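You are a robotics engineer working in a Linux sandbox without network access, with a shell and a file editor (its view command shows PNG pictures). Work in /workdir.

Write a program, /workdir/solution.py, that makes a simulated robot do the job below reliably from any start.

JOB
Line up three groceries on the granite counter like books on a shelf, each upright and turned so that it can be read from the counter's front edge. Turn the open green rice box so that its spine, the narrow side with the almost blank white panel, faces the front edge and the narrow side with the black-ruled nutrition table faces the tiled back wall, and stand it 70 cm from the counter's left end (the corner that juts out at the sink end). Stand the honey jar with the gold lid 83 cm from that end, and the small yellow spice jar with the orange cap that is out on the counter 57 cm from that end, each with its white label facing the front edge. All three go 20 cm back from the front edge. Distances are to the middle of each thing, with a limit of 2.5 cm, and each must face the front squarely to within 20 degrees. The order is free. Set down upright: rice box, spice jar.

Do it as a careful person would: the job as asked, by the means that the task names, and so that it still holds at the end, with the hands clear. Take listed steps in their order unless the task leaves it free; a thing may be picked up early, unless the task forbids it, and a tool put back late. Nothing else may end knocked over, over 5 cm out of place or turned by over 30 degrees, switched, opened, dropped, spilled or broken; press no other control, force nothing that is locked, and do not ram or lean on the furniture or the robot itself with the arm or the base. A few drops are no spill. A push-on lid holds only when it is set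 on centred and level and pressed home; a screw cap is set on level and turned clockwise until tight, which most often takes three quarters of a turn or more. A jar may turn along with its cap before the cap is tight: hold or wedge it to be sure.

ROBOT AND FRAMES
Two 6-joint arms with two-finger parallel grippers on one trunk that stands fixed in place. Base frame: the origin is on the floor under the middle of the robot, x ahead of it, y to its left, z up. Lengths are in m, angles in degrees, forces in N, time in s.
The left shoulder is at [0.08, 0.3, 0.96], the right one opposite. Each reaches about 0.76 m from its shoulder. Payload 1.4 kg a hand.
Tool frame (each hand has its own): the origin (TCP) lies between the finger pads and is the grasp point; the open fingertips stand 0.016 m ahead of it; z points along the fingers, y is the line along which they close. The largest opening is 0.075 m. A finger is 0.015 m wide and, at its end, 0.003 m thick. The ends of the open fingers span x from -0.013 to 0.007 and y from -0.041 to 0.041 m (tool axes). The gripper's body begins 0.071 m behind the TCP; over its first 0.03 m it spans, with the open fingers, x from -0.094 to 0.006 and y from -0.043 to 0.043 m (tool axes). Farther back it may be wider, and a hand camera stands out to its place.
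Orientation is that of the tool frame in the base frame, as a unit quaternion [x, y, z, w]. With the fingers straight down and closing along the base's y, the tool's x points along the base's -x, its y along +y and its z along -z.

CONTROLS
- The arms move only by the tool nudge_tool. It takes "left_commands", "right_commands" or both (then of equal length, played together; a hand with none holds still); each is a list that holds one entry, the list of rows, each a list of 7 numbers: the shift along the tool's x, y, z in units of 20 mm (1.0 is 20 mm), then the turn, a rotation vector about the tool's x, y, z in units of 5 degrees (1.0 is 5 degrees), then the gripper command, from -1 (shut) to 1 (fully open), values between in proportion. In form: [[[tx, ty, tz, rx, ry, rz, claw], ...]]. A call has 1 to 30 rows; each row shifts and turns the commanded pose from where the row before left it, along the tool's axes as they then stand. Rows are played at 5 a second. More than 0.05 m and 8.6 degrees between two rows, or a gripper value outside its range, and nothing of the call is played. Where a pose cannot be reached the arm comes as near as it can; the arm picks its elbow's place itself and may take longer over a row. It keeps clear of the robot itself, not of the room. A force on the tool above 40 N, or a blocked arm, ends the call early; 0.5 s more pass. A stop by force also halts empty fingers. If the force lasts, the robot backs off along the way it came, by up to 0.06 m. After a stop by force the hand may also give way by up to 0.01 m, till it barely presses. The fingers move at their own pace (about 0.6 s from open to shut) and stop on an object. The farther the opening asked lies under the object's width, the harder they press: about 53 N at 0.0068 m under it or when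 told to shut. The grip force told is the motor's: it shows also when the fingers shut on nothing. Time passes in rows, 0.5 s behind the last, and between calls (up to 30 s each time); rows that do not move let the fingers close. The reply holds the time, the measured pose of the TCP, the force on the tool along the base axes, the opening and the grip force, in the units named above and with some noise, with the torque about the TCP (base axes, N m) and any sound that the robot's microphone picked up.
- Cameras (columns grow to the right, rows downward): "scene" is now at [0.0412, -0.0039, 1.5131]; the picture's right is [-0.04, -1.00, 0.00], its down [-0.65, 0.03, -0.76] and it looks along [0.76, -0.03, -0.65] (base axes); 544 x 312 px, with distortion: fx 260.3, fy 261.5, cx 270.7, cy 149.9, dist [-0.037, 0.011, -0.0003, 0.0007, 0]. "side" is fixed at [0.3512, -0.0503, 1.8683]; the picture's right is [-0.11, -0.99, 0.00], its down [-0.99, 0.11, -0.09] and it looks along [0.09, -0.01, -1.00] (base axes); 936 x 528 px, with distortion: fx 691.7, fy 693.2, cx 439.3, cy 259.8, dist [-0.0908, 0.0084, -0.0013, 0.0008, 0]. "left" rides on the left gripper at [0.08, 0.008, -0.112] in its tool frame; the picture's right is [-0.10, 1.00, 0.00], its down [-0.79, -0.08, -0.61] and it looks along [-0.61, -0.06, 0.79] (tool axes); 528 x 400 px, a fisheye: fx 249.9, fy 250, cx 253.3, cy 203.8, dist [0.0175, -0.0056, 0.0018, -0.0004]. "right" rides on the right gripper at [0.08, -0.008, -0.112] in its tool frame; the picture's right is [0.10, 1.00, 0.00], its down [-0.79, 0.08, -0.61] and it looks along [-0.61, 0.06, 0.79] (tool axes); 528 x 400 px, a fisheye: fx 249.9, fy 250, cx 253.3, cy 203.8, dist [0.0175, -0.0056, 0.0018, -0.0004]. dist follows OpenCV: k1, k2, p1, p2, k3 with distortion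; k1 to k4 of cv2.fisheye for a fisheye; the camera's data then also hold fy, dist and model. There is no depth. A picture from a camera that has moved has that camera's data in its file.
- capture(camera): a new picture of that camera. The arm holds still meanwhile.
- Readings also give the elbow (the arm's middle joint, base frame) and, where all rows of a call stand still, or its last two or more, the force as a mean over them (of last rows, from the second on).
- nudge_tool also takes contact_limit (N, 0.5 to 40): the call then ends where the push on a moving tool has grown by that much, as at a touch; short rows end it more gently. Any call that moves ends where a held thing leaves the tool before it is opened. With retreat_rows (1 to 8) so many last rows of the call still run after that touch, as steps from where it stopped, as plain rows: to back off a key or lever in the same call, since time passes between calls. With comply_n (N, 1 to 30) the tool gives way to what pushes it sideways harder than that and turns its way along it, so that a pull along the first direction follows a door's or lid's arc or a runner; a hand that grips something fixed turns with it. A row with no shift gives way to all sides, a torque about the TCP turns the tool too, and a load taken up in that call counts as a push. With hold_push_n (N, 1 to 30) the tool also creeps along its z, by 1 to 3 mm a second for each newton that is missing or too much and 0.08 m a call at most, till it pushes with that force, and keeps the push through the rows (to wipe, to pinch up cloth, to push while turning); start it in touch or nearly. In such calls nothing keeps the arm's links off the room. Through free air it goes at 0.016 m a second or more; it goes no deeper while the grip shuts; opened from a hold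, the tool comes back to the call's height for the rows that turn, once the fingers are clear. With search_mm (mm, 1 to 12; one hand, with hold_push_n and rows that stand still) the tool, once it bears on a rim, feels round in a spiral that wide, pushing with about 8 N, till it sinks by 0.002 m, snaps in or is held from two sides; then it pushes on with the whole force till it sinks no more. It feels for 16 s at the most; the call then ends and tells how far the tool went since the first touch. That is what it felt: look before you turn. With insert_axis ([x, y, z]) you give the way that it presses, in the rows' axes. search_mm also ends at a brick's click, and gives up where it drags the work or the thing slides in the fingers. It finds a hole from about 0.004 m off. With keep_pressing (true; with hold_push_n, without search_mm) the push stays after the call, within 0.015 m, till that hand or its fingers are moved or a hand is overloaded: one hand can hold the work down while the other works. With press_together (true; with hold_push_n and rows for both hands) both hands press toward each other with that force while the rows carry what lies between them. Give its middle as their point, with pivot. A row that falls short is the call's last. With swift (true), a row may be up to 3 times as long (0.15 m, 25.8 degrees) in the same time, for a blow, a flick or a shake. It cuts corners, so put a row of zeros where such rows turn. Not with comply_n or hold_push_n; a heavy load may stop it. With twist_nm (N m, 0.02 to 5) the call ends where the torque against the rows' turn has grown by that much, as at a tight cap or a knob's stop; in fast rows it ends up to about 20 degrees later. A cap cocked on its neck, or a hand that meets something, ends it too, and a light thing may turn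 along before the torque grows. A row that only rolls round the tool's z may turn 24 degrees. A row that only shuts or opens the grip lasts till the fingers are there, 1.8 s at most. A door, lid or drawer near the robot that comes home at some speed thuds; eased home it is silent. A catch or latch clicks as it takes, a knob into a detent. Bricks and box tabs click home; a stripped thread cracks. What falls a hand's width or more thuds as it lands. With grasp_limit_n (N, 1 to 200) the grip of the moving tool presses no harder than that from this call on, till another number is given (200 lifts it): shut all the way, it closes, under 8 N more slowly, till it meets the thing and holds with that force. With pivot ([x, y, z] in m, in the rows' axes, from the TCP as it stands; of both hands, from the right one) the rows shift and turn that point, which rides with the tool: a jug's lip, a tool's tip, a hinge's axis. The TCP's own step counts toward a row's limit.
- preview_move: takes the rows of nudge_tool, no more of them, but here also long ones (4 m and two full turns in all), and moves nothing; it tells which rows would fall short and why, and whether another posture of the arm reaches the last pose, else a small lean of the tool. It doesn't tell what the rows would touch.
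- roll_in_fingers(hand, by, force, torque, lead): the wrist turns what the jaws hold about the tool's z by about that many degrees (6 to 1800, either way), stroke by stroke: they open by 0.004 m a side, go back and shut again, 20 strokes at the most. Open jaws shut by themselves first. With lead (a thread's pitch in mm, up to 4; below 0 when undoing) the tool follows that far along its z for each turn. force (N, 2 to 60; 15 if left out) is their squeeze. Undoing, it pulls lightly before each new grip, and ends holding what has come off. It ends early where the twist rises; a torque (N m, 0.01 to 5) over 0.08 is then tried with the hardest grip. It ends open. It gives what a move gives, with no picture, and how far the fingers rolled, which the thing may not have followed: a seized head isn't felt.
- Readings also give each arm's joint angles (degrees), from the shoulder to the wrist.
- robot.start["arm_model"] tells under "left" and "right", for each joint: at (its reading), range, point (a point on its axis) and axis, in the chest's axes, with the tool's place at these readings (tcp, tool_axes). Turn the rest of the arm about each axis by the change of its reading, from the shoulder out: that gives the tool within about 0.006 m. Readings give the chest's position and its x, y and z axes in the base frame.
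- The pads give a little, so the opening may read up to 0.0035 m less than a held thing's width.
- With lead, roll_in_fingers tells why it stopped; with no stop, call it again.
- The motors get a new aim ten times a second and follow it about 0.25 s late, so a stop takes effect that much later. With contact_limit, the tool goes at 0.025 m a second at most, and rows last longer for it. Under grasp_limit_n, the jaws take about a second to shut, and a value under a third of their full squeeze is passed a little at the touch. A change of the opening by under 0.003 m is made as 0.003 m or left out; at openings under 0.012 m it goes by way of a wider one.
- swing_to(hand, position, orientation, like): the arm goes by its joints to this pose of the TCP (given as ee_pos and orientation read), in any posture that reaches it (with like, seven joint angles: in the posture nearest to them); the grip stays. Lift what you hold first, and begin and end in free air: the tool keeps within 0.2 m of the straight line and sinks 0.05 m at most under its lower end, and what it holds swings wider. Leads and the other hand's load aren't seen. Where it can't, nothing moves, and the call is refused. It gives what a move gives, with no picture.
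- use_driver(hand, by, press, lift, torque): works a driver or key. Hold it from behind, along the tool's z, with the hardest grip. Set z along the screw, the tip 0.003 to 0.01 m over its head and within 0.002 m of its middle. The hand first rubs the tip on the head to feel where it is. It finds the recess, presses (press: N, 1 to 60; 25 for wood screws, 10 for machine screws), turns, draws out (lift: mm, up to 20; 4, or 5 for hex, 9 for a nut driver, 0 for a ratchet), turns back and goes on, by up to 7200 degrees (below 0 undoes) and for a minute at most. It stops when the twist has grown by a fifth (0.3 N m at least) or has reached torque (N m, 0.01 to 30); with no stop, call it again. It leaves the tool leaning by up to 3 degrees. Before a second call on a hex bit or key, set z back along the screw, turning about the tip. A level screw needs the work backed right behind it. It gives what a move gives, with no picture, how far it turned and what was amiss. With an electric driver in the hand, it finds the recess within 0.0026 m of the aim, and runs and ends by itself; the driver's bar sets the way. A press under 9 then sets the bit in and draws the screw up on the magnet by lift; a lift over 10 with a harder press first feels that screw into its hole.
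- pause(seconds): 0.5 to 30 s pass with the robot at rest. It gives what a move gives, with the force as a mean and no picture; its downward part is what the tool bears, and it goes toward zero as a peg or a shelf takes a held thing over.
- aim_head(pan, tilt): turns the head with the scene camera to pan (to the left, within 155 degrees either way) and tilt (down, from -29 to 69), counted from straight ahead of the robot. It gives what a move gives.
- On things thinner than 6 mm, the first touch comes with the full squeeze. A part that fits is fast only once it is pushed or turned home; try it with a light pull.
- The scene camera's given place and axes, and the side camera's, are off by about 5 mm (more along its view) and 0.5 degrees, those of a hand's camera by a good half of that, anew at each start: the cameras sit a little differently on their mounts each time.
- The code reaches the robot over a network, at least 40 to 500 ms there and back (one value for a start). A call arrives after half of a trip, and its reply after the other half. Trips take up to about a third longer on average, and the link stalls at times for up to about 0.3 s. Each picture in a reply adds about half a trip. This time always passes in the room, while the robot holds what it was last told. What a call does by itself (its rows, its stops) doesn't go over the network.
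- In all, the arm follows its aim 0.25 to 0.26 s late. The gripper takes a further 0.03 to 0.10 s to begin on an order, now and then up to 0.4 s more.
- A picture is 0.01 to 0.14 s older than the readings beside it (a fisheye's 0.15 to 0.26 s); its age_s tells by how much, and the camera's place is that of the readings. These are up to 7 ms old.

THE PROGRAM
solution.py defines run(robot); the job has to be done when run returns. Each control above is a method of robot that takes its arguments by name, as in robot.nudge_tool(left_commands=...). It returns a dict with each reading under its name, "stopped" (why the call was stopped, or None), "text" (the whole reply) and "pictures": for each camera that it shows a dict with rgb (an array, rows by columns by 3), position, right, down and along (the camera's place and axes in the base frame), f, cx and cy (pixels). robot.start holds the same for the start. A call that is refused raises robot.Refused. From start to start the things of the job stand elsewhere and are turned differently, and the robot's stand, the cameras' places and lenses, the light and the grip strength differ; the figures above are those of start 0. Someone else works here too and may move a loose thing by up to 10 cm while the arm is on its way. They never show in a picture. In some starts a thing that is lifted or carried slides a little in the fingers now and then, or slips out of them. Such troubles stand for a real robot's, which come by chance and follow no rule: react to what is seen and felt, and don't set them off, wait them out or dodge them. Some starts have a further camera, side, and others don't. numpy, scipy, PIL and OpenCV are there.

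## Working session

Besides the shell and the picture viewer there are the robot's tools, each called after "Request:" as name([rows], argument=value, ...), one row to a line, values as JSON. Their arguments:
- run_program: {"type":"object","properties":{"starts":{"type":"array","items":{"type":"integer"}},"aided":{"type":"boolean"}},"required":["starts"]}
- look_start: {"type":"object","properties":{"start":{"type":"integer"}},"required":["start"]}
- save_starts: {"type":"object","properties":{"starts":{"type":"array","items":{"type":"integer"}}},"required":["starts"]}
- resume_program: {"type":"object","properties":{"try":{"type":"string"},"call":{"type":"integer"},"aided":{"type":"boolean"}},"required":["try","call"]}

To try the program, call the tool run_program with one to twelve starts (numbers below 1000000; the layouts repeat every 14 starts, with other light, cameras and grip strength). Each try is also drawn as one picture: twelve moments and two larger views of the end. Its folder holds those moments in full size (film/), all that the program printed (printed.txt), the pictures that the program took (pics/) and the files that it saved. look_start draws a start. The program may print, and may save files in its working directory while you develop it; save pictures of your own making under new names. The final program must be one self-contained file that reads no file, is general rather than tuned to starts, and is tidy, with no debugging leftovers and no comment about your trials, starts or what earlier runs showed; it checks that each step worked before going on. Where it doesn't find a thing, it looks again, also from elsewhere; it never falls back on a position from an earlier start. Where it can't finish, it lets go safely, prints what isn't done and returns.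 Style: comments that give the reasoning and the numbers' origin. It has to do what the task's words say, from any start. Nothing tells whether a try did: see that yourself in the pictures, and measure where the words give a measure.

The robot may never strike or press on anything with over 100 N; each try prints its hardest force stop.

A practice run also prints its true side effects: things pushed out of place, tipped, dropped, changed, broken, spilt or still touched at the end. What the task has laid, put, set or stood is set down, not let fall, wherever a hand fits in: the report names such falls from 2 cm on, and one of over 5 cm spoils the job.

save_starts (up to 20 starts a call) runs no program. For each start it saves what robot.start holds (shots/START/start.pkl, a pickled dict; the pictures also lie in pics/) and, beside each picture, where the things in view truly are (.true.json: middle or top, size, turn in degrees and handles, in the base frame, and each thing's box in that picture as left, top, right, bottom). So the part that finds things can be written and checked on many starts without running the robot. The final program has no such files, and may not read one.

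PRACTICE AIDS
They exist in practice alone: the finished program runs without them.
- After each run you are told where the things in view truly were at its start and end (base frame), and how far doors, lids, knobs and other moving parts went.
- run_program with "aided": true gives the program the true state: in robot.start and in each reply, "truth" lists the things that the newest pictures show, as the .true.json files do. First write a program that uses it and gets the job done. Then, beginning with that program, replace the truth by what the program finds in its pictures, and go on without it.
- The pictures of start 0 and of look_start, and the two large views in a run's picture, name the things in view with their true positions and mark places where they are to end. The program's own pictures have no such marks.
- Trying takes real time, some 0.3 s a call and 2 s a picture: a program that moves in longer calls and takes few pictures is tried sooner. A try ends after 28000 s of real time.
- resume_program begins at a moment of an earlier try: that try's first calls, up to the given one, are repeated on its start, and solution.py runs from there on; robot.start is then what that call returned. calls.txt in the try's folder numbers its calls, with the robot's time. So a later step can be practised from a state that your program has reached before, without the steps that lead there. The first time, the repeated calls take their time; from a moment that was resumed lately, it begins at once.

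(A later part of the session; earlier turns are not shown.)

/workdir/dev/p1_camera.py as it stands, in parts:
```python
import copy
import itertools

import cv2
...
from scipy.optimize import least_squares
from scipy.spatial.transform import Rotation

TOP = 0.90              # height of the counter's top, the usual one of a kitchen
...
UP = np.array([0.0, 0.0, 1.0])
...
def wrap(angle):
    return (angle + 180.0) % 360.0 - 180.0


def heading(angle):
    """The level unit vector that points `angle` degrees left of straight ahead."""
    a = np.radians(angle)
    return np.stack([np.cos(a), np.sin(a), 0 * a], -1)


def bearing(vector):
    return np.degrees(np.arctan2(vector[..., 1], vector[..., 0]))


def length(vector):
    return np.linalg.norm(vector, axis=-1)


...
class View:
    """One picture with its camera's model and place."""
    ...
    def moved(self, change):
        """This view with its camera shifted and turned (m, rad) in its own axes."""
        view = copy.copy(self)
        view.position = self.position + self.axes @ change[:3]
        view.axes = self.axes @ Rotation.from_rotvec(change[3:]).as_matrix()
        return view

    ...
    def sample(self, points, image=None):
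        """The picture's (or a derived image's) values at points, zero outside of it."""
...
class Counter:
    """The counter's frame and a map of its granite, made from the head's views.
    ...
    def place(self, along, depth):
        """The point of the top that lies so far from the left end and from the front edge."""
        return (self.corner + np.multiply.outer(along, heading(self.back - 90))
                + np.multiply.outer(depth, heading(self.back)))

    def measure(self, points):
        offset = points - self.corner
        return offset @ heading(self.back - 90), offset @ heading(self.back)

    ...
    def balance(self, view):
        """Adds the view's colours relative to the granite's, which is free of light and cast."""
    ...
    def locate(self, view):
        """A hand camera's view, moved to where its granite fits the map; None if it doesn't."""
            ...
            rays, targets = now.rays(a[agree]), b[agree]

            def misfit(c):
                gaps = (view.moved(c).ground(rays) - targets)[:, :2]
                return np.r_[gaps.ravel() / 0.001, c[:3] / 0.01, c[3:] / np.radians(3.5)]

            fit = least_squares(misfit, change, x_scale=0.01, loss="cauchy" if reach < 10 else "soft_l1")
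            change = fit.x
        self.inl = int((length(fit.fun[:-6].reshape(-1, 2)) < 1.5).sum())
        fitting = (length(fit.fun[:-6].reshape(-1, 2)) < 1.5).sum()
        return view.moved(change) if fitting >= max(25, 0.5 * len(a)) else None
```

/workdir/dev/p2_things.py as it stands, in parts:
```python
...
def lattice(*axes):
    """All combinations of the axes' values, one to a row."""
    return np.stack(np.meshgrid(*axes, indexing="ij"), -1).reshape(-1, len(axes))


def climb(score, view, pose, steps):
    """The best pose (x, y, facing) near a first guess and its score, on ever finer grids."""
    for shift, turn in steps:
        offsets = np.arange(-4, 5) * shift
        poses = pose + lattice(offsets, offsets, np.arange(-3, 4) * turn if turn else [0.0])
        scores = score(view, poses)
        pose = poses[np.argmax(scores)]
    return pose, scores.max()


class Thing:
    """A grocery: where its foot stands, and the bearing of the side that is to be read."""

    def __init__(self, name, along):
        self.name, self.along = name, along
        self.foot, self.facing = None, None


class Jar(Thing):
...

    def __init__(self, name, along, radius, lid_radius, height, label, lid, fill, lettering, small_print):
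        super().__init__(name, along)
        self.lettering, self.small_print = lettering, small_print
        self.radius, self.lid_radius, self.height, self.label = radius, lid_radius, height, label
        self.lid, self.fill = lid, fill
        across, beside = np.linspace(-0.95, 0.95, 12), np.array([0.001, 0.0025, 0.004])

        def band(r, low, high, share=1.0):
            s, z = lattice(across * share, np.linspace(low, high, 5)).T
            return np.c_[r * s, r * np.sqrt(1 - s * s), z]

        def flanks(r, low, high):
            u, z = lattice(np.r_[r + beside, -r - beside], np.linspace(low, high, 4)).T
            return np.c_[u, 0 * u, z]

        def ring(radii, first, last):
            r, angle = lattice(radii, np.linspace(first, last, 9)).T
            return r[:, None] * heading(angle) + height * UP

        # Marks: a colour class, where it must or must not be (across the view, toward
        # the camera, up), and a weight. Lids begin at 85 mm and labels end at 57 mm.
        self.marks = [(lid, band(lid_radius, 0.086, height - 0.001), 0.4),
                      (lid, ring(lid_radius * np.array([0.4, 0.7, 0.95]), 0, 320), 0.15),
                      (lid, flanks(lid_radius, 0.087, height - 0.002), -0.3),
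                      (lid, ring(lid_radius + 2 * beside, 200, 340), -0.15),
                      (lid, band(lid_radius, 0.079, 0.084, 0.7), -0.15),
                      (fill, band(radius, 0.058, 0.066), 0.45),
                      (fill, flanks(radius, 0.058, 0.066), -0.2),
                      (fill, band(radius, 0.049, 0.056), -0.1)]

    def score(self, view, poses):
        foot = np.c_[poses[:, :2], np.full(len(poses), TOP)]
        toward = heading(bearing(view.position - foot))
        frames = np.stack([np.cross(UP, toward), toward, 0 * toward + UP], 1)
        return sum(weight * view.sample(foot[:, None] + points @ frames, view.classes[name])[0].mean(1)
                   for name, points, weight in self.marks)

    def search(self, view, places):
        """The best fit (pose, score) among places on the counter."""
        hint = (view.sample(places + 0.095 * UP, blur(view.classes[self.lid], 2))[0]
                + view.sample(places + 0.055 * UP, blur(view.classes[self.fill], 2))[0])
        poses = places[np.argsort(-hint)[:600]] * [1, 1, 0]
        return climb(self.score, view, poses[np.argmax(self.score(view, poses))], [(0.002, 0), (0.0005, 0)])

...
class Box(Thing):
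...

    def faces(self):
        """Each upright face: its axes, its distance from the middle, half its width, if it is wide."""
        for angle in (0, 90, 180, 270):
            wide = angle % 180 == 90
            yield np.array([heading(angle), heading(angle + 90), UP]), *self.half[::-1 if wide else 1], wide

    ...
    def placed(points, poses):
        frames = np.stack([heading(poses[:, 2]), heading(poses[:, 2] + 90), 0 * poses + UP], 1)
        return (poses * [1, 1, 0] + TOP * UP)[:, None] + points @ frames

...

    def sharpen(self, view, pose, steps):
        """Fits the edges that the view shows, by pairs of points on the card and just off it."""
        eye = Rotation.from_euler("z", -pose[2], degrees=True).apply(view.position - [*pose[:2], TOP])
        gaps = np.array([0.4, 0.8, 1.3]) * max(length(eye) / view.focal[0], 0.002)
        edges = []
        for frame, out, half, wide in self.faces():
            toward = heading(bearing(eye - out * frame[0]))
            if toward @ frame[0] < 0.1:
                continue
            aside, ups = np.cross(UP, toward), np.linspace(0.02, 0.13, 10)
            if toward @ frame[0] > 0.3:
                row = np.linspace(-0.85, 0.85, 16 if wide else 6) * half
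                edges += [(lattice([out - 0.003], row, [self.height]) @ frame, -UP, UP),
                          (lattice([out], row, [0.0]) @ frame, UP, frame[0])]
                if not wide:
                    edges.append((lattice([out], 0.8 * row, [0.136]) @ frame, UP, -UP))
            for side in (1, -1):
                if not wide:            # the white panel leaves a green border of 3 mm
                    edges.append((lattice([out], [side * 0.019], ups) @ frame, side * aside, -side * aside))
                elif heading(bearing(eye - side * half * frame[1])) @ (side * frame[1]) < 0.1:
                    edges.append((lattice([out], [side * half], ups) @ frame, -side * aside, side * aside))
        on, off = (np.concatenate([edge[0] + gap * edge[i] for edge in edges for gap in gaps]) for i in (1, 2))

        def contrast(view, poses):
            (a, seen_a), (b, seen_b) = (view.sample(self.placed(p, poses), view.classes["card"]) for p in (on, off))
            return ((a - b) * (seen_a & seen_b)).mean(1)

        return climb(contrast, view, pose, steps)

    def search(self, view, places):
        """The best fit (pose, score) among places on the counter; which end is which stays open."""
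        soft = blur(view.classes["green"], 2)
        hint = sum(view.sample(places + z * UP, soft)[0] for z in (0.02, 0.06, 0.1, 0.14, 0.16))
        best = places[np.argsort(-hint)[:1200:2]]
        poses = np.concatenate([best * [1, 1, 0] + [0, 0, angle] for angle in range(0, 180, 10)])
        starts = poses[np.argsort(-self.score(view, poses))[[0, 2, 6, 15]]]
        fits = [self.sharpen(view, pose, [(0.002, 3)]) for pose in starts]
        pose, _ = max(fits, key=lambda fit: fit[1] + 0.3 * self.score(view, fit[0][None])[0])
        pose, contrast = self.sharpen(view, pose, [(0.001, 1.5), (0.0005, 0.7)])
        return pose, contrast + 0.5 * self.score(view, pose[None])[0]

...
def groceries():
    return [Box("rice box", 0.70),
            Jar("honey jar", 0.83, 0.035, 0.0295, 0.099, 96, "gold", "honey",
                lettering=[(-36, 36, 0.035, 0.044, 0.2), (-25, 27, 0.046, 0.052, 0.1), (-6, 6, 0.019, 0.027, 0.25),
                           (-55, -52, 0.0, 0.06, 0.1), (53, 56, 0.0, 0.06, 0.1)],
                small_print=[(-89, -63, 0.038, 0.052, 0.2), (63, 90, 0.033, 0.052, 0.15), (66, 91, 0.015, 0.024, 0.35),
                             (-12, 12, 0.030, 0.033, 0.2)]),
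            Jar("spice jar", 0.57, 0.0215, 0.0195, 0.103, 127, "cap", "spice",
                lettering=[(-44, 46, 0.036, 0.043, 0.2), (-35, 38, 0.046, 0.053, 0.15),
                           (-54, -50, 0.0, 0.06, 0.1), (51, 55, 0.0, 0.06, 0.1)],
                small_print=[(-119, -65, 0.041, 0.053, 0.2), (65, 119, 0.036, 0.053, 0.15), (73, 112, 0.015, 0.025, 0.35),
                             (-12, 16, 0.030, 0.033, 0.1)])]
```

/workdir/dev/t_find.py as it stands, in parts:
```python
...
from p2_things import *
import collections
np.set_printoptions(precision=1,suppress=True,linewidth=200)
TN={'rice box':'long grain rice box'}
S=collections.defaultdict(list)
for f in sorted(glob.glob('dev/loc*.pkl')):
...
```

```bash
cd /workdir; rm -f dev/loc{1,2,3}.pkl.bak
python3 - <<'E'
s=open('dev/p1_camera.py').read()
s=s.replace("        self.inl = int((length(fit.fun[:-6].reshape(-1, 2)) < 1.5).sum())\n","        self.inl = int((length(fit.fun[:-6].reshape(-1, 2)) < 1.5).sum()), len(a)  #DEV\n")
s=s.replace("from scipy.spatial.transform import Rotation\n","from scipy.spatial.transform import Rotation, Slerp\n")
s=s.replace("import copy\nimport itertools\n","import collections\nimport copy\nimport itertools\n")
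open('dev/p1_camera.py','w').write(s)

s=open('dev/p2_things.py').read()
s=s.replace('''def climb(score, view, pose, steps):''','''def climb(score, pose, steps):''').replace("scores = score(view, poses)","scores = score(poses)")
s=s.replace('''        return climb(self.score, view, poses[np.argmax(self.score(view, poses))], [(0.002, 0), (0.0005, 0)])''',
'''        first = poses[np.argmax(self.score(view, poses))]
        return climb(lambda poses: self.score(view, poses), first, [(0.002, 0), (0.0005, 0)])''')
s=s.replace('''    def sharpen(self, view, pose, steps):
        """Fits the edges that the view shows, by pairs of points on the card and just off it."""
''','''    def edge_pairs(self, view, pose):
        """Pairs of points on the card and just off it, along the edges that the view shows."""
''')
s=s.replace('''        on, off = (np.concatenate([edge[0] + gap * edge[i] for edge in edges for gap in gaps]) for i in (1, 2))

        def contrast(view, poses):
            (a, seen_a), (b, seen_b) = (view.sample(self.placed(p, poses), view.classes["card"]) for p in (on, off))
            return ((a - b) * (seen_a & seen_b)).mean(1)

        return climb(contrast, view, pose, steps)
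''','''        return [np.concatenate([edge[0] + gap * edge[i] for edge in edges for gap in gaps]) for i in (1, 2)]

    def sharpen(self, views, pose, steps):
        """Fits the box to its edges in these views; gives the pose and the edges' mean contrast."""
        pairs = [self.edge_pairs(view, pose) for view in views]

        def contrast(poses):
            total = 0.0
            for view, pair in zip(views, pairs):
                (a, seen_a), (b, seen_b) = (view.sample(self.placed(p, poses), view.classes["card"]) for p in pair)
                total = total + ((a - b) * (seen_a & seen_b)).mean(1)
            return total / len(views)

        return climb(contrast, pose, steps)
''')
s=s.replace("self.sharpen(view, pose,","self.sharpen([view], pose,")
s=s.replace('''class Thing:
    """A grocery: where its foot stands, and the bearing of the side that is to be read."""

    def __init__(self, name, along):
        self.name, self.along = name, along
        self.foot, self.facing = None, None
''','''def outside(first, second):
    """The signed distance from a square-edged block, given those from two of its faces."""
    return np.hypot(np.maximum(first, 0), np.maximum(second, 0)) + np.minimum(np.maximum(first, second), 0)


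class Thing:
    """A grocery: where its foot stands, and the bearing of the side that is to be read.

    `read` tells whether a hand's camera has confirmed that bearing since the thing last moved.
    """

    def __init__(self, name, along):
        self.name, self.along = name, along
        self.foot, self.facing, self.read = None, None, False

    def at(self, foot, facing):
        """A copy that stands elsewhere, for planning."""
        other = copy.copy(self)
        other.foot, other.facing = foot, facing
        return other
''')
s=s.replace('''    def __init__(self, name, along, radius, lid_radius, height, label, lid, fill, lettering, small_print):
        super().__init__(name, along)
''','''    sides = np.arange(0, 360, 5)        # a round jar can be gripped from anywhere
    tilts = (50, 40, 58)                # at 50 degrees the hand's camera sees lid and label
    squeeze = 30                        # N; ample for a full jar

    def __init__(self, name, along, radius, lid_radius, height, grip, label, lid, fill, lettering, small_print):
        super().__init__(name, along)
        self.grip_height, self.width = grip
''')
s=s.replace('''    def score(self, view, poses):
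        foot = np.c_''','''    def gap(self, points):
        return outside(length((points - self.foot)[..., :2]) - self.radius, points[..., 2] - TOP - self.height)

    def outline(self):
        return self.radius * heading(np.arange(0, 360, 22.5))

    def grip_point(self, tilt):
        """Where the TCP goes: how far before the thing's axis, and how high."""
        return 0.0, self.grip_height

    def score(self, view, poses):
        foot = np.c_''')
s=s.replace('''    def faces(self):''','''    sides = np.array([0, 180])          # only its thickness fits between the fingers
    tilts = (62, 70, 54, 78, 45, 35)
    width = 0.044
    squeeze = 20                        # N; four times its weight, and card stands no hard grip

    def gap(self, points):
        offset = points - self.foot
        long, short = (np.abs(offset @ heading(self.facing + angle)) for angle in (0, 90))
        return outside(outside(long - self.half[0], short - self.half[1]), offset[..., 2] - self.height)

    def outline(self):
        return lattice(np.linspace(-1, 1, 6), [-1, 0, 1], [0]) * [*self.half, 0]

    def grip_point(self, tilt):
        # Under the flaps, and as near over the middle as leaves 1 cm to the gripper's body.
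        height, t = 0.122, np.radians(tilt)
        inset = (0.071 - 0.01 - (self.height - height) * np.cos(t)) / np.sin(t)
        return max(self.half[0] - inset, 0.0), height

    def faces(self):''')
s=s.replace('0.099, 96, "gold"','0.099, (0.093, 0.059), 96, "gold"').replace('0.103, 127, "cap"','0.103, (0.06, 0.043), 127, "cap"')
open('dev/p2_things.py','w').write(s)
E
cat > dev/p3_arm.py <<'E'
from p2_things import *  #DEV


# ---------------------------------------------------------------- the arms

# Spheres (x, y, z, radius in the tool's axes) round the open fingers, the gripper's body, the
# wrist and the camera with its stalk, from the gripper's stated sizes.
HAND = np.array([[-0.003, y, 0.006, 0.011] for y in (-0.04, 0.04)]
                + [[-0.005, y, -0.015, 0.014] for y in (-0.044, 0.044)]
                + [[-0.012, y, -0.045, 0.02] for y in (-0.045, 0.045)]
                + [[x, y, -0.088, 0.022] for x in (-0.01, -0.044, -0.078) for y in (-0.035, 0, 0.035)]
                + [[-0.044, 0, z, 0.04] for z in (-0.125, -0.165)]
                + [[0.08, 0, -0.112, 0.022], [0.05, 0, -0.125, 0.012], [0.02, 0, -0.135, 0.015]])
FOREARM = 0.045         # radius of the arm's last links

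# Paces: the most that one row of 0.2 s shifts (m) and turns (degrees); 0.05 and 8.6 are allowed.
BRISK, GENTLE, CREEPING = (0.04, 8.0), (0.016, 5.0), (0.006, 2.0)


class Mishap(Trouble):
    """A step did not work, but another look and another try may mend it."""


def tool_axes(azimuth, tilt):
    """Level fingers that point toward `azimuth`, raised by `tilt` from straight down."""
    a, t = np.broadcast_arrays(np.radians(azimuth), np.radians(tilt))
    x = np.stack([-np.cos(a) * np.cos(t), -np.sin(a) * np.cos(t), -np.sin(t)], -1)
    y = np.stack([-np.sin(a), np.cos(a), 0 * a], -1)
    return np.stack([x, y, np.cross(x, y)], -1)


class Kinematics:
    """The arm in closed form: a swivel, three parallel pitch joints, a wrist yaw and a roll."""

    def __init__(self, start, side):
        model = start["arm_model"][side]
        chest = np.array(start["chest axes"], float).T
        point = np.array(model["point"]) @ chest.T + start["chest position"]
        axis = np.array(model["axis"]) @ chest.T
        tcp = chest @ model["tcp"] + start["chest position"]
        axes = chest @ np.array(model["tool_axes"]).T
        wrist = point[6] + axis[6] * ((point[5] - point[6]) @ axis[6])
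        upper, fore = point[3] - point[1], point[4] - point[3]
        self.base = np.array([*point[0][:2], point[1][2]])
        self.offset, self.link = length(point[1] - self.base), length(wrist - point[4])
        self.upper, self.fore = length(upper), length(fore)
        self.bend = np.degrees(np.arccos(upper @ fore / self.upper / self.fore)) - model["at"][3]
        self.wrist = axes.T @ (wrist - tcp)
        self.mirror = np.sign(axis[0][2])
        self.limits = np.array(model["range"], float)[[0, 1, 3, 4, 5, 6]]      # the third is rigid

    def solve(self, tcp, axes):
        """The six joint angles for poses, elbow up."""
        out = tcp + axes @ self.wrist - self.base
        radial = heading(bearing(out))
        across, z = np.cross(UP, radial), axes[..., 2]
        pitch = np.arctan2((z * radial).sum(-1), z[..., 2])
        r = length(out[..., :2]) - self.offset - self.link * np.sin(pitch)
        h = out[..., 2] - self.link * np.cos(pitch)
        cosine = (r * r + h * h - self.upper ** 2 - self.fore ** 2) / (2 * self.upper * self.fore)
        elbow = np.arccos(np.clip(cosine, -1, 1))
        shoulder = np.arctan2(r, h) - np.arctan2(self.fore * np.sin(elbow), self.upper + self.fore * np.cos(elbow))
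        yaw = np.arccos(np.clip(self.mirror * (z * across).sum(-1), -1, 1))
        roll = np.arctan2((across * axes[..., 0]).sum(-1), (across * axes[..., 1]).sum(-1))
        shoulder, elbow, pitch, yaw, roll = np.degrees([shoulder, elbow, pitch, yaw, roll])
        return np.stack([self.mirror * bearing(out), shoulder, elbow - self.bend,
                         wrap(pitch - shoulder - elbow + self.bend), yaw, self.mirror * roll], -1)

    def slack(self, joints):
        """Degrees to the nearest limit. A stretched elbow and a wrist in line with it are shunned too."""
        return np.minimum(joints - self.limits[:, 0] - [0, 0, 12, 0, 8, 0],
                          self.limits[:, 1] - joints - [0, 0, 0, 0, 8, 0]).min(-1)

    def forward(self, joints):
        """The TCP, the tool's axes, the elbow and the forearm's end for joint angles."""
        q = np.radians(joints)[..., None]
        radial = heading(self.mirror * joints[..., 0])
        across = np.cross(UP, radial)

        def lean(angle):
            return np.sin(angle) * radial + np.cos(angle) * UP

        shoulder, elbow, pitch = np.moveaxis(np.cumsum(q[..., 1:4, :], -2), -2, 0)
        middle = self.base + self.offset * radial + self.upper * lean(shoulder)
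        end = middle + self.fore * lean(elbow + np.radians(self.bend))
        z = np.sin(q[..., 4, :]) * lean(pitch) + self.mirror * np.cos(q[..., 4, :]) * across
        unrolled, roll = lean(pitch + np.pi / 2), self.mirror * q[..., 5, :]
        x = np.cos(roll) * unrolled + np.sin(roll) * np.cross(z, unrolled)
        axes = np.stack([x, np.cross(z, x), z], -1)
        return end + self.link * lean(pitch) - axes @ self.wrist, axes, middle, end


class Arm:
    """One arm, moved in true poses (TCP, axes).

    Three poses differ: the aim that the motors are given, the reading, which trails it by
    `lag`, and the true pose, which `shift` and `twist` make of the reading.
    """

    def __init__(self, robot, side):
        self.robot, self.side = robot, side
        self.model = Kinematics(robot.start, side)
        self.shift, self.twist = np.zeros(3), np.eye(3)
        self.claw, self.parked = 1.0, False
        self.note(robot.start)
        self.aim, self.lag = self.reading, (np.zeros(3), np.eye(3))

    def note(self, reply):
        axes = Rotation.from_quat(reply[self.side + "_orientation"]).as_matrix()
        self.reading = np.array(reply[self.side + "_ee_pos"], float), axes
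        self.opening = reply[self.side + "_grip_width"]
        self.reply = reply  #DEV
        DEV.note(reply)  #DEV

    def true(self, tcp, axes):
        return tcp + self.shift, self.twist @ axes

    def as_read(self, tcp, axes):
        return tcp - self.shift, self.twist.T @ axes

    def pose(self):
        return self.true(*self.reading)

    def joints(self, tcp, axes):
        return self.model.solve(*self.as_read(tcp, axes))

    def rest(self):
        """The parking pose: out beside the trunk, clear of the counter and of the head's view."""
        outward = 1 if self.side == "left" else -1
        return np.array([0.10, 0.70 * outward, 1.06]), tool_axes(84 * outward, 35)

    def play(self, rows, **options):
        for first in range(0, len(rows), 30):
            part = [[*map(float, row), self.claw] for row in rows[first:first + 30]]
            reply = self.robot.nudge_tool(**{self.side + "_commands": [part]}, **options)
            self.note(reply)
            short = [key for key in reply if "out of reach" in key]
            if reply["stopped"] or short:       # the aim then lies where the tool has got to
                self.aim, self.lag = self.reading, (np.zeros(3), np.eye(3))
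                DEV.log("STOP", reply["text"])  #DEV
                raise Mishap(f"the {self.side} arm was stopped: {reply['stopped'] or 'out of reach'}")

    def follow(self, tcp, axes, pace):
        """Moves to a pose, or through several, gathering and losing speed smoothly."""
        tcp, axes = self.as_read(np.reshape(tcp, (-1, 3)), np.reshape(axes, (-1, 3, 3)))
        places = np.vstack([self.aim[0], tcp + self.lag[0]])
        turns = Rotation.from_matrix(np.concatenate([[self.aim[1]], self.lag[1] @ axes]))
        effort = np.maximum(length(np.diff(places, axis=0)) / pace[0],
                            np.degrees((turns[:-1].inv() * turns[1:]).magnitude()) / pace[1])
        marks = np.r_[0, np.cumsum(effort + 1e-6)]
        share = np.linspace(0, 1, int(1.4 * marks[-1]) + 2)
        share -= 0.4 * np.sin(2 * np.pi * share) / (2 * np.pi)      # top speed is 1.4 times the mean
        at = np.clip(share, 0, 1) * marks[-1]
        places = np.stack([np.interp(at, marks, column) for column in places.T], -1)
        turns = Slerp(marks, turns)(at)
        rows = np.c_[turns[:-1].inv().apply(np.diff(places, axis=0)) / 0.02,
                     np.degrees((turns[:-1].inv() * turns[1:]).as_rotvec()) / 5]
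        self.aim, self.parked = (places[-1], turns[-1].as_matrix()), False
        self.play(rows)

    def reach(self, tcp, axes, pace=GENTLE):
        """Moves to a pose in free air and takes up what sag and friction leave of the way."""
        self.follow(tcp, axes, pace)
        for _ in range(3):
            now, held = self.pose()
            turn = Rotation.from_matrix(axes @ held.T)
            DEV.log("   reach", (tcp - now) * 1000, np.degrees(turn.as_rotvec()), "lag", self.lag[0] * 1000, level=2)  #DEV
            if length(tcp - now) < 0.002 and turn.magnitude() < np.radians(1):
                return
            if length(self.lag[0] + tcp - now) > 0.035:      # far more than a full jar's sag
                raise Mishap(f"something holds the {self.side} hand back")
            self.lag = self.lag[0] + 0.8 * (tcp - now), Rotation.from_rotvec(0.8 * turn.as_rotvec()).as_matrix() @ self.lag[1]
            self.follow(tcp, axes, CREEPING)

    def shut(self, squeeze):
        self.claw = -1.0
        self.play(np.zeros((4, 6)), grasp_limit_n=squeeze)

    def open(self):
        self.claw = 1.0
        self.play(np.zeros((3, 6)))

    def look(self, counter):
        """The hand's view. Where its granite fits the map, that also tells the hand's true pose."""
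        self.note(self.robot.pause(seconds=0.5))        # a fisheye's picture is up to 0.26 s old
        stated = View(self.robot.capture(camera=self.side)["pictures"][self.side])
        lever = stated.position - self.reading[0]
        view = copy.copy(stated)
        view.position, view.axes = self.pose()[0] + self.twist @ lever, self.twist @ stated.axes
        located = counter.locate(view)
        self.located = located is not None
        if self.located:
            old = self.shift  #DEV
            view, self.twist = located, located.axes @ stated.axes.T
            self.shift = view.position - self.twist @ lever - self.reading[0]
            DEV.log("  located", counter.inl, "shift", self.shift * 1000, "change", (self.shift - old) * 1000, "twist", np.degrees(Rotation.from_matrix(self.twist).as_rotvec()))  #DEV
        else: DEV.log("  NOT located", getattr(counter, "inl", 0))  #DEV
        return counter.balance(view)
E
cat > dev/p4_plan.py <<'E'
from p3_arm import *  #DEV


# ---------------------------------------------------------------- planning

LIFT = 0.018            # carrying height: clear of the top in spite of the arm's errors, yet no real fall
ROOMY, TIGHT = 0.025, 0.008     # clearance that is plenty, and the least that is accepted
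# The hand stops to look so far back along its fingers from a grip, and so much higher. At the
# first stop it is above all three things, wherever someone may have pushed them.
STATIONS = ((0.10, 0.05), (0.09, 0.0), (0.04, 0.0))

Move = collections.namedtuple("Move", "arm side tilt foot facing via")


def hand_pose(thing, foot, azimuth, tilt, back=0.0, rise=0.0):
    """The pose that grips a thing at `foot` from `azimuth`, or one drawn back and raised from it."""
    before, height = thing.grip_point(tilt)
    axes = tool_axes(azimuth, tilt)
    return foot - before * heading(azimuth) + (height + rise) * UP - back * axes[..., 2], axes


class Planner:
    """Judges poses and ways by their ease: the clearance in m, or 2 mm for each degree of joint slack."""

    def __init__(self, counter, arms):
        self.counter, self.arms = counter, arms
        self.free = 0.30    # depth of the bare strip; behind it stand board, jug and stove, under 16 cm high

    def gap(self, points, things):
        depth, height = self.counter.measure(points)[1], points[..., 2] - TOP
        gaps = [outside(-depth, height), outside(self.free - depth, height - 0.16)]
        return np.min(gaps + [thing.gap(points) for thing in things], 0)

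    def ease(self, arm, tcp, axes, things):
        joints = arm.joints(tcp, axes)
        elbow, end = arm.model.forward(joints)[2:]
        hand = tcp[..., None, :] + HAND[:, :3] @ np.swapaxes(axes, -1, -2)
        forearm = np.stack([end, (end + elbow) / 2], -2)
        return np.min([(self.gap(hand, things) - HAND[:, 3]).min(-1), self.gap(forearm, things).min(-1) - FOREARM,
                       0.002 * arm.model.slack(joints)], 0)

    def access(self, arm, thing, foot, azimuths, tilt, others):
        """The ease of the way in to a grip, or out from it, for each azimuth."""
        stops = ((0.0, 0.0), (0.0, LIFT)) + STATIONS
        return np.min([self.ease(arm, *hand_pose(thing, foot, azimuths, tilt, *stop), others) for stop in stops], 0)

    def carriage(self, thing, move, vias):
        """Feet and azimuths on ways to a move's end, each by a via (x, y, share of the turn)."""
        first, last = (np.array([*foot[:2], wrap(facing + move.side)])
                       for foot, facing in ((thing.foot, thing.facing), (move.foot, move.facing)))
        middle = np.c_[vias[:, :2], first[2] + vias[:, 2] * (last[2] - first[2])][:, None]
        share = np.linspace(0, 1, 11)[1:, None]
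        way = np.concatenate([first + share * (middle - first), middle + share * (last - middle)], 1)
        return way * [1, 1, 0] + TOP * UP, way[..., 2]

    def route(self, thing, move, others):
        """The move with its best via, or None if hand and thing cannot get by the others."""
        middle = (thing.foot + move.foot) / 2
        offsets = np.linspace(-0.12, 0.12, 7)
        vias = middle * [1, 1, 0] + lattice(offsets, offsets, [0.1, 0.5, 0.9])
        vias = vias[self.counter.measure(vias)[1] > 0.07]       # nothing is carried over the floor
        feet, azimuths = self.carriage(thing, move, vias)
        ease = self.ease(move.arm, *hand_pose(thing, feet, azimuths, move.tilt, rise=LIFT), others)
        facings = azimuths - move.side
        frames = np.stack([heading(facings), heading(facings + 90), 0 * feet + UP], -2)
        outline = feet[..., None, :] + thing.outline() @ frames + 0.05 * UP
        ease = np.minimum(ease, self.gap(outline, others).min(-1))
        # The mean counts as well, so a way that must begin in a tight spot leaves it soon.
        worth = (np.minimum(ease, ROOMY).min(1) + np.minimum(ease, 1.5 * ROOMY).mean(1)
                 - 0.03 * length(np.diff(feet, axis=1)).sum(1) - 0.002 * np.abs(vias[:, 2] - 0.5))
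        best = np.argmax(np.where(ease.min(1) >= TIGHT, worth, -1))
        return move._replace(via=vias[best]) if ease[best].min() >= TIGHT else None

    def move(self, thing, others, foot, facing, kept=None):
        """The easiest move that sets a thing at `foot`, as near to `facing` as one grip turns it.

        `kept` is the (arm, azimuth, tilt) from which a hand already looks at the thing.
        """
        # A thing that was pushed toward the clutter must still be fetched from there.
        self.free = max(0.30, self.counter.measure(thing.foot + thing.outline())[1].max() + 0.04)
        ends, options = np.arange(0, 360, 5), []
        rest = wrap(ends - thing.sides[:, None])
        # 5 degrees are within what is accepted; more cost a second grip.
        price = np.where(np.abs(rest) > 5, 0.03 + 0.0002 * np.abs(rest), 0.001 * np.abs(rest))
        for arm, (rank, tilt) in itertools.product(self.arms, enumerate(thing.tilts)):
            taking = self.access(arm, thing, thing.foot, thing.facing + thing.sides, tilt, others)
            leaving = self.access(arm, thing, foot, facing + ends, tilt, others)
            ease = np.minimum(taking[:, None], leaving)
            worth = np.minimum(ease, ROOMY) + 0.05 * ease - price - 0.001 * rank
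            if kept and (arm, tilt) == (kept[0], kept[2]):
                worth += 0.008 * (np.abs(wrap(thing.facing + thing.sides - kept[1])) < 8)[:, None]
            options += [(worth[i, j], Move(arm, thing.sides[i], tilt, foot, facing + rest[i, j], None))
                        for i, j in np.argwhere(ease >= TIGHT)]
        options.sort(key=lambda option: -option[0])
        # Neighbouring options are much alike, so after the best few only samples are tried.
        picks = sorted({int(1.35 ** k) - 1 for k in range(26)})
        routes = (self.route(thing, options[i][1], others) for i in picks if i < len(options))
        return next((move for move in routes if move), None)

    def transit(self, arm, tcp, axes, things):
        """Poses on a way of the empty hand, straight in its joints but for one via; None if blocked."""
        first, last = arm.model.solve(*arm.reading), arm.joints(tcp, axes)
        chance, outward = np.random.default_rng(0), np.sign(arm.model.base[1])
        places = chance.uniform([0.2, 0.0, 1.05], [0.5, 0.5, 1.28], (150, 3)) * [1, outward, 1]
        vias = arm.joints(places, tool_axes(chance.uniform(-70, 70, 150), chance.uniform(25, 75, 150)))
        lifted = [arm.joints(p + rise * UP, a) for p, a in (arm.pose(), (tcp, axes)) for rise in (0.05, 0.1)]
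        vias = np.vstack([(first + last) / 2, *lifted, vias])[:, None]
        share = np.linspace(0, 1, 25)[1:, None]
        ways = np.concatenate([first + share * (vias - first), vias + share * (last - vias)], 1)
        poses = arm.true(*arm.model.forward(ways)[:2])
        ease = self.ease(arm, *poses, things)
        least = min(TIGHT, self.ease(arm, *arm.pose(), things) - 0.002)
        worth = (np.minimum(ease, 0.04).min(1) + np.minimum(ease, 0.06).mean(1)
                 - 0.0001 * np.abs(np.diff(ways, axis=1)).max(-1).sum(1))
        best = np.argmax(np.where(ease.min(1) >= least, worth, -1))
        DEV.log("  transit", best, "ease", ease[best].min().round(3), ease[best].mean().round(3), level=2)  #DEV
        return (poses[0][best], poses[1][best]) if ease[best].min() >= least else None
E
cat > dev/t_plan.py <<'E'
import pickle,sys,glob,time,json
sys.path.insert(0,'dev')
import builtins
class D:
    def note(s,*a,**k): pass
    def log(s,*a,**k): pass
builtins.DEV=D()
from p4_plan import *
np.set_printoptions(precision=3,suppress=True,linewidth=200)
class R: start=pickle.load(open('shots/0/start.pkl','rb'))
arms=[Arm(R,'left'),Arm(R,'right')]
def layout(s):
    f=sorted(glob.glob(f'shots/{s}/pics/*scene*.true.json')+glob.glob(f'shots/{s}/*scene*.true.json'))
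    T=json.load(open(f[0])); T=T if isinstance(T,list) else T['things']; d={t['name']:t for t in T}
    st=d['counter front strip']['top']
    C=Counter.__new__(Counter); C.corner=np.array([st[0]-.13,st[1]+.995,TOP]); C.back=0.
    th=groceries()
    for t,n in zip(th,('long grain rice box','honey jar','spice jar')):
        t.foot=np.r_[d[n]['centre'][:2],TOP]; t.facing=d[n]['yaw']+(180 if 'box' in n else -90)
    return C,th
if __name__=='__main__':
  for s in range(14):
    C,th=layout(s); P=Planner(C,arms); print(s)
    for t in th:
        for k in range(4):
            o=[x for x in th if x is not t]; t0=time.time()
            m=P.move(t,o,C.place(t.along-.007,.2),180.)
            if not m: print('  ',t.name,'NONE'); break
            e0=P.access(m.arm,t,t.foot,np.array([t.facing+m.side]),m.tilt,o)[0]; e1=P.access(m.arm,t,m.foot,np.array([m.facing+m.side]),m.tilt,o)[0]
            print('  ',t.name,m.arm.side,'az',round(wrap(t.facing+m.side)),'->',round(wrap(m.facing+m.side)),'tilt',m.tilt,'rest',wrap(m.facing-180),'via',m.via-np.r_[((t.foot+m.foot)/2)[:2],0],'ease',e0.round(3),e1.round(3),round(time.time()-t0,2))
            t.foot,t.facing=m.foot,m.facing
            if abs(wrap(m.facing-180))<6: break
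E
python3 dev/t_plan.py
```

```text
0
   rice box left az -90 -> 0 tilt 70 rest 0.0 via [0.  0.  0.5] ease 0.032 0.06 0.1
   honey jar right az -23 -> 50 tilt 50 rest 0.0 via [0.  0.  0.5] ease 0.056 0.051 0.07
   spice jar left az 29 -> -65 tilt 50 rest 0.0 via [ 0.   -0.04  0.5 ] ease 0.047 0.047 0.07
1
   rice box left az -90 -> 0 tilt 70 rest 0.0 via [0.  0.  0.5] ease 0.023 0.06 0.09
   honey jar right az -59 -> 65 tilt 58 rest 0.0 via [0.   0.08 0.5 ] ease 0.048 0.027 0.07
   spice jar left az 33 -> -65 tilt 50 rest 0.0 via [ 0.   -0.04  0.5 ] ease 0.047 0.047 0.07
2
   rice box left az -90 -> 0 tilt 62 rest 0.0 via [0.  0.  0.5] ease 0.041 0.068 0.09
   honey jar right az 24 -> 20 tilt 50 rest 0.0 via [0.   0.08 0.5 ] ease 0.064 0.055 0.07
   spice jar left az -33 -> -65 tilt 50 rest 0.0 via [ 0.   -0.04  0.5 ] ease 0.047 0.047 0.07
3
   rice box left az -90 -> 0 tilt 70 rest 0.0 via [0.  0.  0.5] ease 0.019 0.063 0.09
   honey jar right az 46 -> -15 tilt 50 rest 85.0 via [0.   0.08 0.5 ] ease 0.027 0.03 0.07
   honey jar right az 70 -> -15 tilt 58 rest 0.0 via [0.  0.  0.5] ease 0.048 0.028 0.07
   spice jar left az 0 -> -55 tilt 50 rest 0.0 via [ 0.   -0.04  0.5 ] ease 0.047 0.047 0.07
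4
   rice box left az -90 -> 0 tilt 70 rest 0.0 via [0.  0.  0.5] ease 0.038 0.06 0.1
   honey jar right az -2 -> 35 tilt 50 rest 0.0 via [0.   0.08 0.5 ] ease 0.08 0.06 0.07
   spice jar left az -55 -> -10 tilt 50 rest 0.0 via [ 0.   -0.04  0.5 ] ease 0.046 0.047 0.07
5
   rice box NONE
   honey jar right az -3 -> 65 tilt 50 rest -35.0 via [ 0.   -0.04  0.5 ] ease 0.026 0.023 0.07
   honey jar right az 40 -> 75 tilt 58 rest 0.0 via [ 0.   -0.12  0.5 ] ease 0.012 0.02 0.07
   spice jar left az -40 -> -35 tilt 50 rest 0.0 via [ 0.   -0.04  0.5 ] ease 0.047 0.047 0.07
6
   rice box left az -90 -> 0 tilt 62 rest 0.0 via [0.  0.  0.5] ease 0.047 0.07 0.09
   honey jar right az 36 -> 20 tilt 50 rest 0.0 via [0.  0.  0.5] ease 0.059 0.055 0.07
   spice jar left az -60 -> 15 tilt 50 rest -70.0 via [ 0.   -0.04  0.5 ] ease 0.025 0.027 0.07
   spice jar left az -65 -> 5 tilt 50 rest 0.0 via [0.  0.  0.5] ease 0.047 0.038 0.08
7
   rice box left az -90 -> 0 tilt 70 rest 0.0 via [0.  0.  0.5] ease 0.017 0.06 0.09
   honey jar right az -11 -> 35 tilt 50 rest 0.0 via [0.   0.04 0.5 ] ease 0.078 0.06 0.07
   spice jar left az -31 -> -65 tilt 50 rest 0.0 via [ 0.   -0.04  0.5 ] ease 0.047 0.047 0.07
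8
   rice box left az -90 -> 0 tilt 70 rest 0.0 via [0.  0.  0.5] ease 0.036 0.06 0.09
   honey jar right az 5 -> 35 tilt 50 rest 0.0 via [0.  0.  0.5] ease 0.08 0.06 0.07
   spice jar left az 40 -> -70 tilt 50 rest 35.0 via [ 0.   -0.04  0.5 ] ease 0.033 0.033 0.07
   spice jar left az -30 -> -65 tilt 50 rest 0.0 via [0.  0.  0.5] ease 0.047 0.047 0.07
9
   rice box left az -90 -> 0 tilt 70 rest 0.0 via [0.04 0.   0.5 ] ease 0.023 0.063 0.09
   honey jar right az 53 -> -20 tilt 58 rest 5.0 via [0.  0.  0.5] ease 0.033 0.022 0.07
   spice jar left az -48 -> 5 tilt 50 rest 0.0 via [ 0.   -0.04  0.5 ] ease 0.047 0.038 0.07
10
   rice box left az -90 -> 0 tilt 70 rest 0.0 via [0.  0.  0.5] ease 0.044 0.054 0.09
   honey jar right az 20 -> 35 tilt 50 rest 0.0 via [0.   0.08 0.5 ] ease 0.065 0.06 0.07
   spice jar left az -60 -> 15 tilt 50 rest -45.0 via [ 0.   -0.04  0.5 ] ease 0.037 0.027 0.07
   spice jar left az -65 -> -20 tilt 50 rest 0.0 via [0.  0.  0.5] ease 0.047 0.047 0.07
11
   rice box left az -90 -> 0 tilt 70 rest 0.0 via [0.  0.  0.5] ease 0.042 0.06 0.09
   honey jar right az -42 -> 40 tilt 50 rest 0.0 via [0.   0.08 0.5 ] ease 0.063 0.058 0.07
   spice jar left az -52 -> -5 tilt 50 rest 0.0 via [ 0.   -0.04  0.5 ] ease 0.047 0.046 0.07
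12
   rice box left az -90 -> 0 tilt 62 rest 0.0 via [0.  0.  0.5] ease 0.033 0.07 0.09
   honey jar right az -37 -> 60 tilt 58 rest 0.0 via [0.  0.  0.5] ease 0.058 0.05 0.07
   spice jar left az -51 -> -45 tilt 50 rest 0.0 via [ 0.   -0.04  0.5 ] ease 0.047 0.047 0.07
13
   rice box right az 90 -> 80 tilt 70 rest -100.0 via [0.  0.  0.5] ease 0.019 0.033 0.09
   rice box right az 80 -> 80 tilt 70 rest -100.0 via [0.  0.  0.5] ease 0.033 0.033 0.1
   rice box right az 80 -> 80 tilt 70 rest -100.0 via [0.  0.  0.5] ease 0.033 0.033 0.1
   rice box right az 80 -> 80 tilt 70 rest -100.0 via [0.  0.  0.5] ease 0.033 0.033 0.1
   honey jar right az -48 -> 65 tilt 58 rest 0.0 via [0.   0.08 0.5 ] ease 0.046 0.045 0.07
   spice jar left az -51 -> -35 tilt 50 rest -85.0 via [0.   0.04 0.5 ] ease 0.03 0.024 0.07
   spice jar left az -75 -> 5 tilt 58 rest -5.0 via [0.   0.04 0.5 ] ease 0.017 0.009 0.07
```

```bash
cd /workdir; cat > dev/t2.py <<'E'
from t_plan import *
for s in (5,13):
    C,th=layout(s); P=Planner(C,arms); t=th[0]
    for tilt in (45,54,62,70,78,86):
        print(s,tilt)
        for stop in ((0,0),(0,LIFT))+STATIONS:
            p=hand_pose(t,t.foot,np.array([-90.]),tilt,*stop); q=arms[0].joints(*p)
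            print('    ',stop,q.round(0),'slack',arms[0].model.slack(q).round(0),'ease',P.ease(arms[0],*p,th[1:]),P.ease(arms[0],*p,[]))
E
cd dev && sed -i "s#'shots/#'/workdir/shots/#g" t_plan.py && python3 t2.py
```

```text
5 45
     (0, 0) [[ 23.  35.  53.  70.  49. -59.]] slack [18.] ease [0.036] [0.036]
     (0, 0.018) [[ 23.  38.  46.  76.  49. -59.]] slack [12.] ease [0.025] [0.025]
     (0.1, 0.05) [[ 14.  44.  14. 109.  47. -71.]] slack [-21.] ease [-0.042] [-0.042]
     (0.09, 0.0) [[ 15.  48.  14. 104.  47. -70.]] slack [-16.] ease [-0.032] [-0.032]
     (0.04, 0.0) [[ 19.  37.  44.  81.  48. -64.]] slack [7.] ease [0.014] [0.014]
5 54
     (0, 0) [[ 20.  31.  65.  59.  41. -58.]] slack [29.] ease [0.059] [0.059]
     (0, 0.018) [[ 20.  32.  59.  63.  41. -58.]] slack [25.] ease [0.049] [0.049]
     (0.1, 0.05) [[ 10.  45.  14. 108.  37. -74.]] slack [-20.] ease [-0.04] [-0.04]
     (0.09, 0.0) [[ 11.  34.  47.  85.  37. -72.]] slack [3.] ease [0.006] [0.006]
     (0.04, 0.0) [[ 16.  31.  59.  69.  39. -64.]] slack [19.] ease [0.038] [0.038]
5 62
     (0, 0) [[ 19.  27.  74.  47.  33. -54.]] slack [23.] ease [0.046] [0.046]
     (0, 0.018) [[ 19.  28.  70.  51.  33. -54.]] slack [23.] ease [0.046] [0.046]
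     (0.1, 0.05) [[  7.  40.  28.  99.  29. -76.]] slack [-11.] ease [-0.022] [-0.022]
     (0.09, 0.0) [[  8.  30.  60.  76.  29. -73.]] slack [12.] ease [0.024] [0.024]
     (0.04, 0.0) [[ 14.  27.  70.  59.  31. -62.]] slack [21.] ease [0.042] [0.042]
5 70
     (0, 0) [[ 17.  25.  84.  32.  26. -48.]] slack [16.] ease [0.032] [0.032]
     (0, 0.018) [[ 17.  25.  80.  36.  26. -48.]] slack [16.] ease [0.032] [0.032]
     (0.1, 0.05) [[  5.  32.  50.  85.  21. -77.]] slack [3.] ease [0.005] [0.005]
     (0.09, 0.0) [[  6.  27.  70.  67.  21. -73.]] slack [11.] ease [0.022] [0.022]
     (0.04, 0.0) [[ 12.  24.  80.  45.  23. -57.]] slack [13.] ease [0.027] [0.027]
5 78
     (0, 0) [[ 16.  23.  95.  10.  20. -35.]] slack [10.] ease [0.02] [0.02]
     (0, 0.018) [[ 16.  22.  92.  14.  20. -35.]] slack [10.] ease [0.02] [0.02]
     (0.1, 0.05) [[  3.  28.  64.  73.  12. -76.]] slack [2.] ease [0.005] [0.005]
     (0.09, 0.0) [[  4.  25.  81.  54.  13. -70.]] slack [3.] ease [0.006] [0.006]
     (0.04, 0.0) [[ 11.  22.  91.  24.  16. -47.]] slack [6.] ease [0.013] [0.013]
5 86
     (0, 0) [[ 16.  23. 105. -24.  16. -14.]] slack [6.] ease [0.012] [0.012]
     (0, 0.018) [[ 16.  22. 103. -20.  16. -14.]] slack [6.] ease [0.012] [0.012]
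     (0.1, 0.05) [[  2.  23.  81.  49.   4. -63.]] slack [-6.] ease [-0.011] [-0.011]
     (0.09, 0.0) [[  3.  22.  97.  21.   5. -50.]] slack [-5.] ease [-0.009] [-0.009]
     (0.04, 0.0) [[ 10.  21. 106. -15.  11. -21.]] slack [1.] ease [0.002] [0.002]
13 45
     (0, 0) [[ 22.  52.  24.  84.  49. -61.]] slack [4.] ease [0.008] [0.008]
     (0, 0.018) [[ 22.  55.  14.  91.  49. -61.]] slack [-3.] ease [-0.005] [-0.005]
     (0.1, 0.05) [[ 13.  46.  14. 107.  47. -71.]] slack [-19.] ease [-0.038] [-0.038]
     (0.09, 0.0) [[ 14.  50.  14. 102.  47. -70.]] slack [-14.] ease [-0.028] [-0.028]
     (0.04, 0.0) [[ 18.  54.  14.  95.  48. -65.]] slack [-7.] ease [-0.013] [-0.013]
13 54
     (0, 0) [[ 19.  42.  47.  67.  40. -59.]] slack [21.] ease [0.043] [0.043]
     (0, 0.018) [[ 19.  44.  38.  73.  40. -59.]] slack [15.] ease [0.03] [0.03]
     (0.1, 0.05) [[ 10.  48.  14. 105.  37. -74.]] slack [-17.] ease [-0.035] [-0.035]
     (0.09, 0.0) [[ 11.  52.  14. 100.  37. -72.]] slack [-12.] ease [-0.023] [-0.023]
     (0.04, 0.0) [[ 16.  43.  38.  78.  39. -64.]] slack [10.] ease [0.019] [0.019]
13 62
     (0, 0) [[ 18.  37.  60.  54.  33. -56.]] slack [23.] ease [0.046] [0.046]
     (0, 0.018) [[ 18.  38.  54.  58.  33. -56.]] slack [23.] ease [0.046] [0.046]
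     (0.1, 0.05) [[  7.  50.  14. 104.  29. -75.]] slack [-16.] ease [-0.031] [-0.031]
     (0.09, 0.0) [[  8.  42.  40.  84.  29. -73.]] slack [4.] ease [0.009] [0.009]
     (0.04, 0.0) [[ 14.  37.  54.  65.  31. -63.]] slack [21.] ease [0.042] [0.042]
13 70
     (0, 0) [[ 17.  33.  71.  38.  26. -49.]] slack [16.] ease [0.032] [0.032]
     (0, 0.018) [[ 17.  33.  67.  42.  26. -49.]] slack [16.] ease [0.032] [0.032]
     (0.1, 0.05) [[  5.  52.  14. 101.  21. -76.]] slack [-13.] ease [-0.026] [-0.026]
     (0.09, 0.0) [[  6.  37.  55.  72.  21. -73.]] slack [11.] ease [0.022] [0.022]
     (0.04, 0.0) [[ 12.  33.  67.  50.  23. -58.]] slack [13.] ease [0.026] [0.026]
13 78
     (0, 0) [[ 16.  30.  83.  15.  20. -36.]] slack [10.] ease [0.019] [0.019]
     (0, 0.018) [[ 16.  30.  80.  19.  20. -36.]] slack [10.] ease [0.019] [0.019]
     (0.1, 0.05) [[  3.  38.  49.  77.  12. -74.]] slack [2.] ease [0.005] [0.005]
     (0.09, 0.0) [[  5.  34.  69.  57.  13. -68.]] slack [3.] ease [0.006] [0.006]
     (0.04, 0.0) [[ 11.  30.  80.  29.  16. -47.]] slack [6.] ease [0.012] [0.012]
13 86
     (0, 0) [[ 15.  30.  95. -20.  16. -15.]] slack [6.] ease [0.011] [0.011]
     (0, 0.018) [[ 15.  29.  93. -16.  16. -15.]] slack [6.] ease [0.011] [0.011]
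     (0.1, 0.05) [[  3.  30.  72.  46.   5. -58.]] slack [-5.] ease [-0.011] [-0.011]
     (0.09, 0.0) [[  4.  29.  87.  20.   6. -46.]] slack [-4.] ease [-0.009] [-0.009]
     (0.04, 0.0) [[ 10.  28.  96. -12.  11. -21.]] slack [1.] ease [0.002] [0.002]
```

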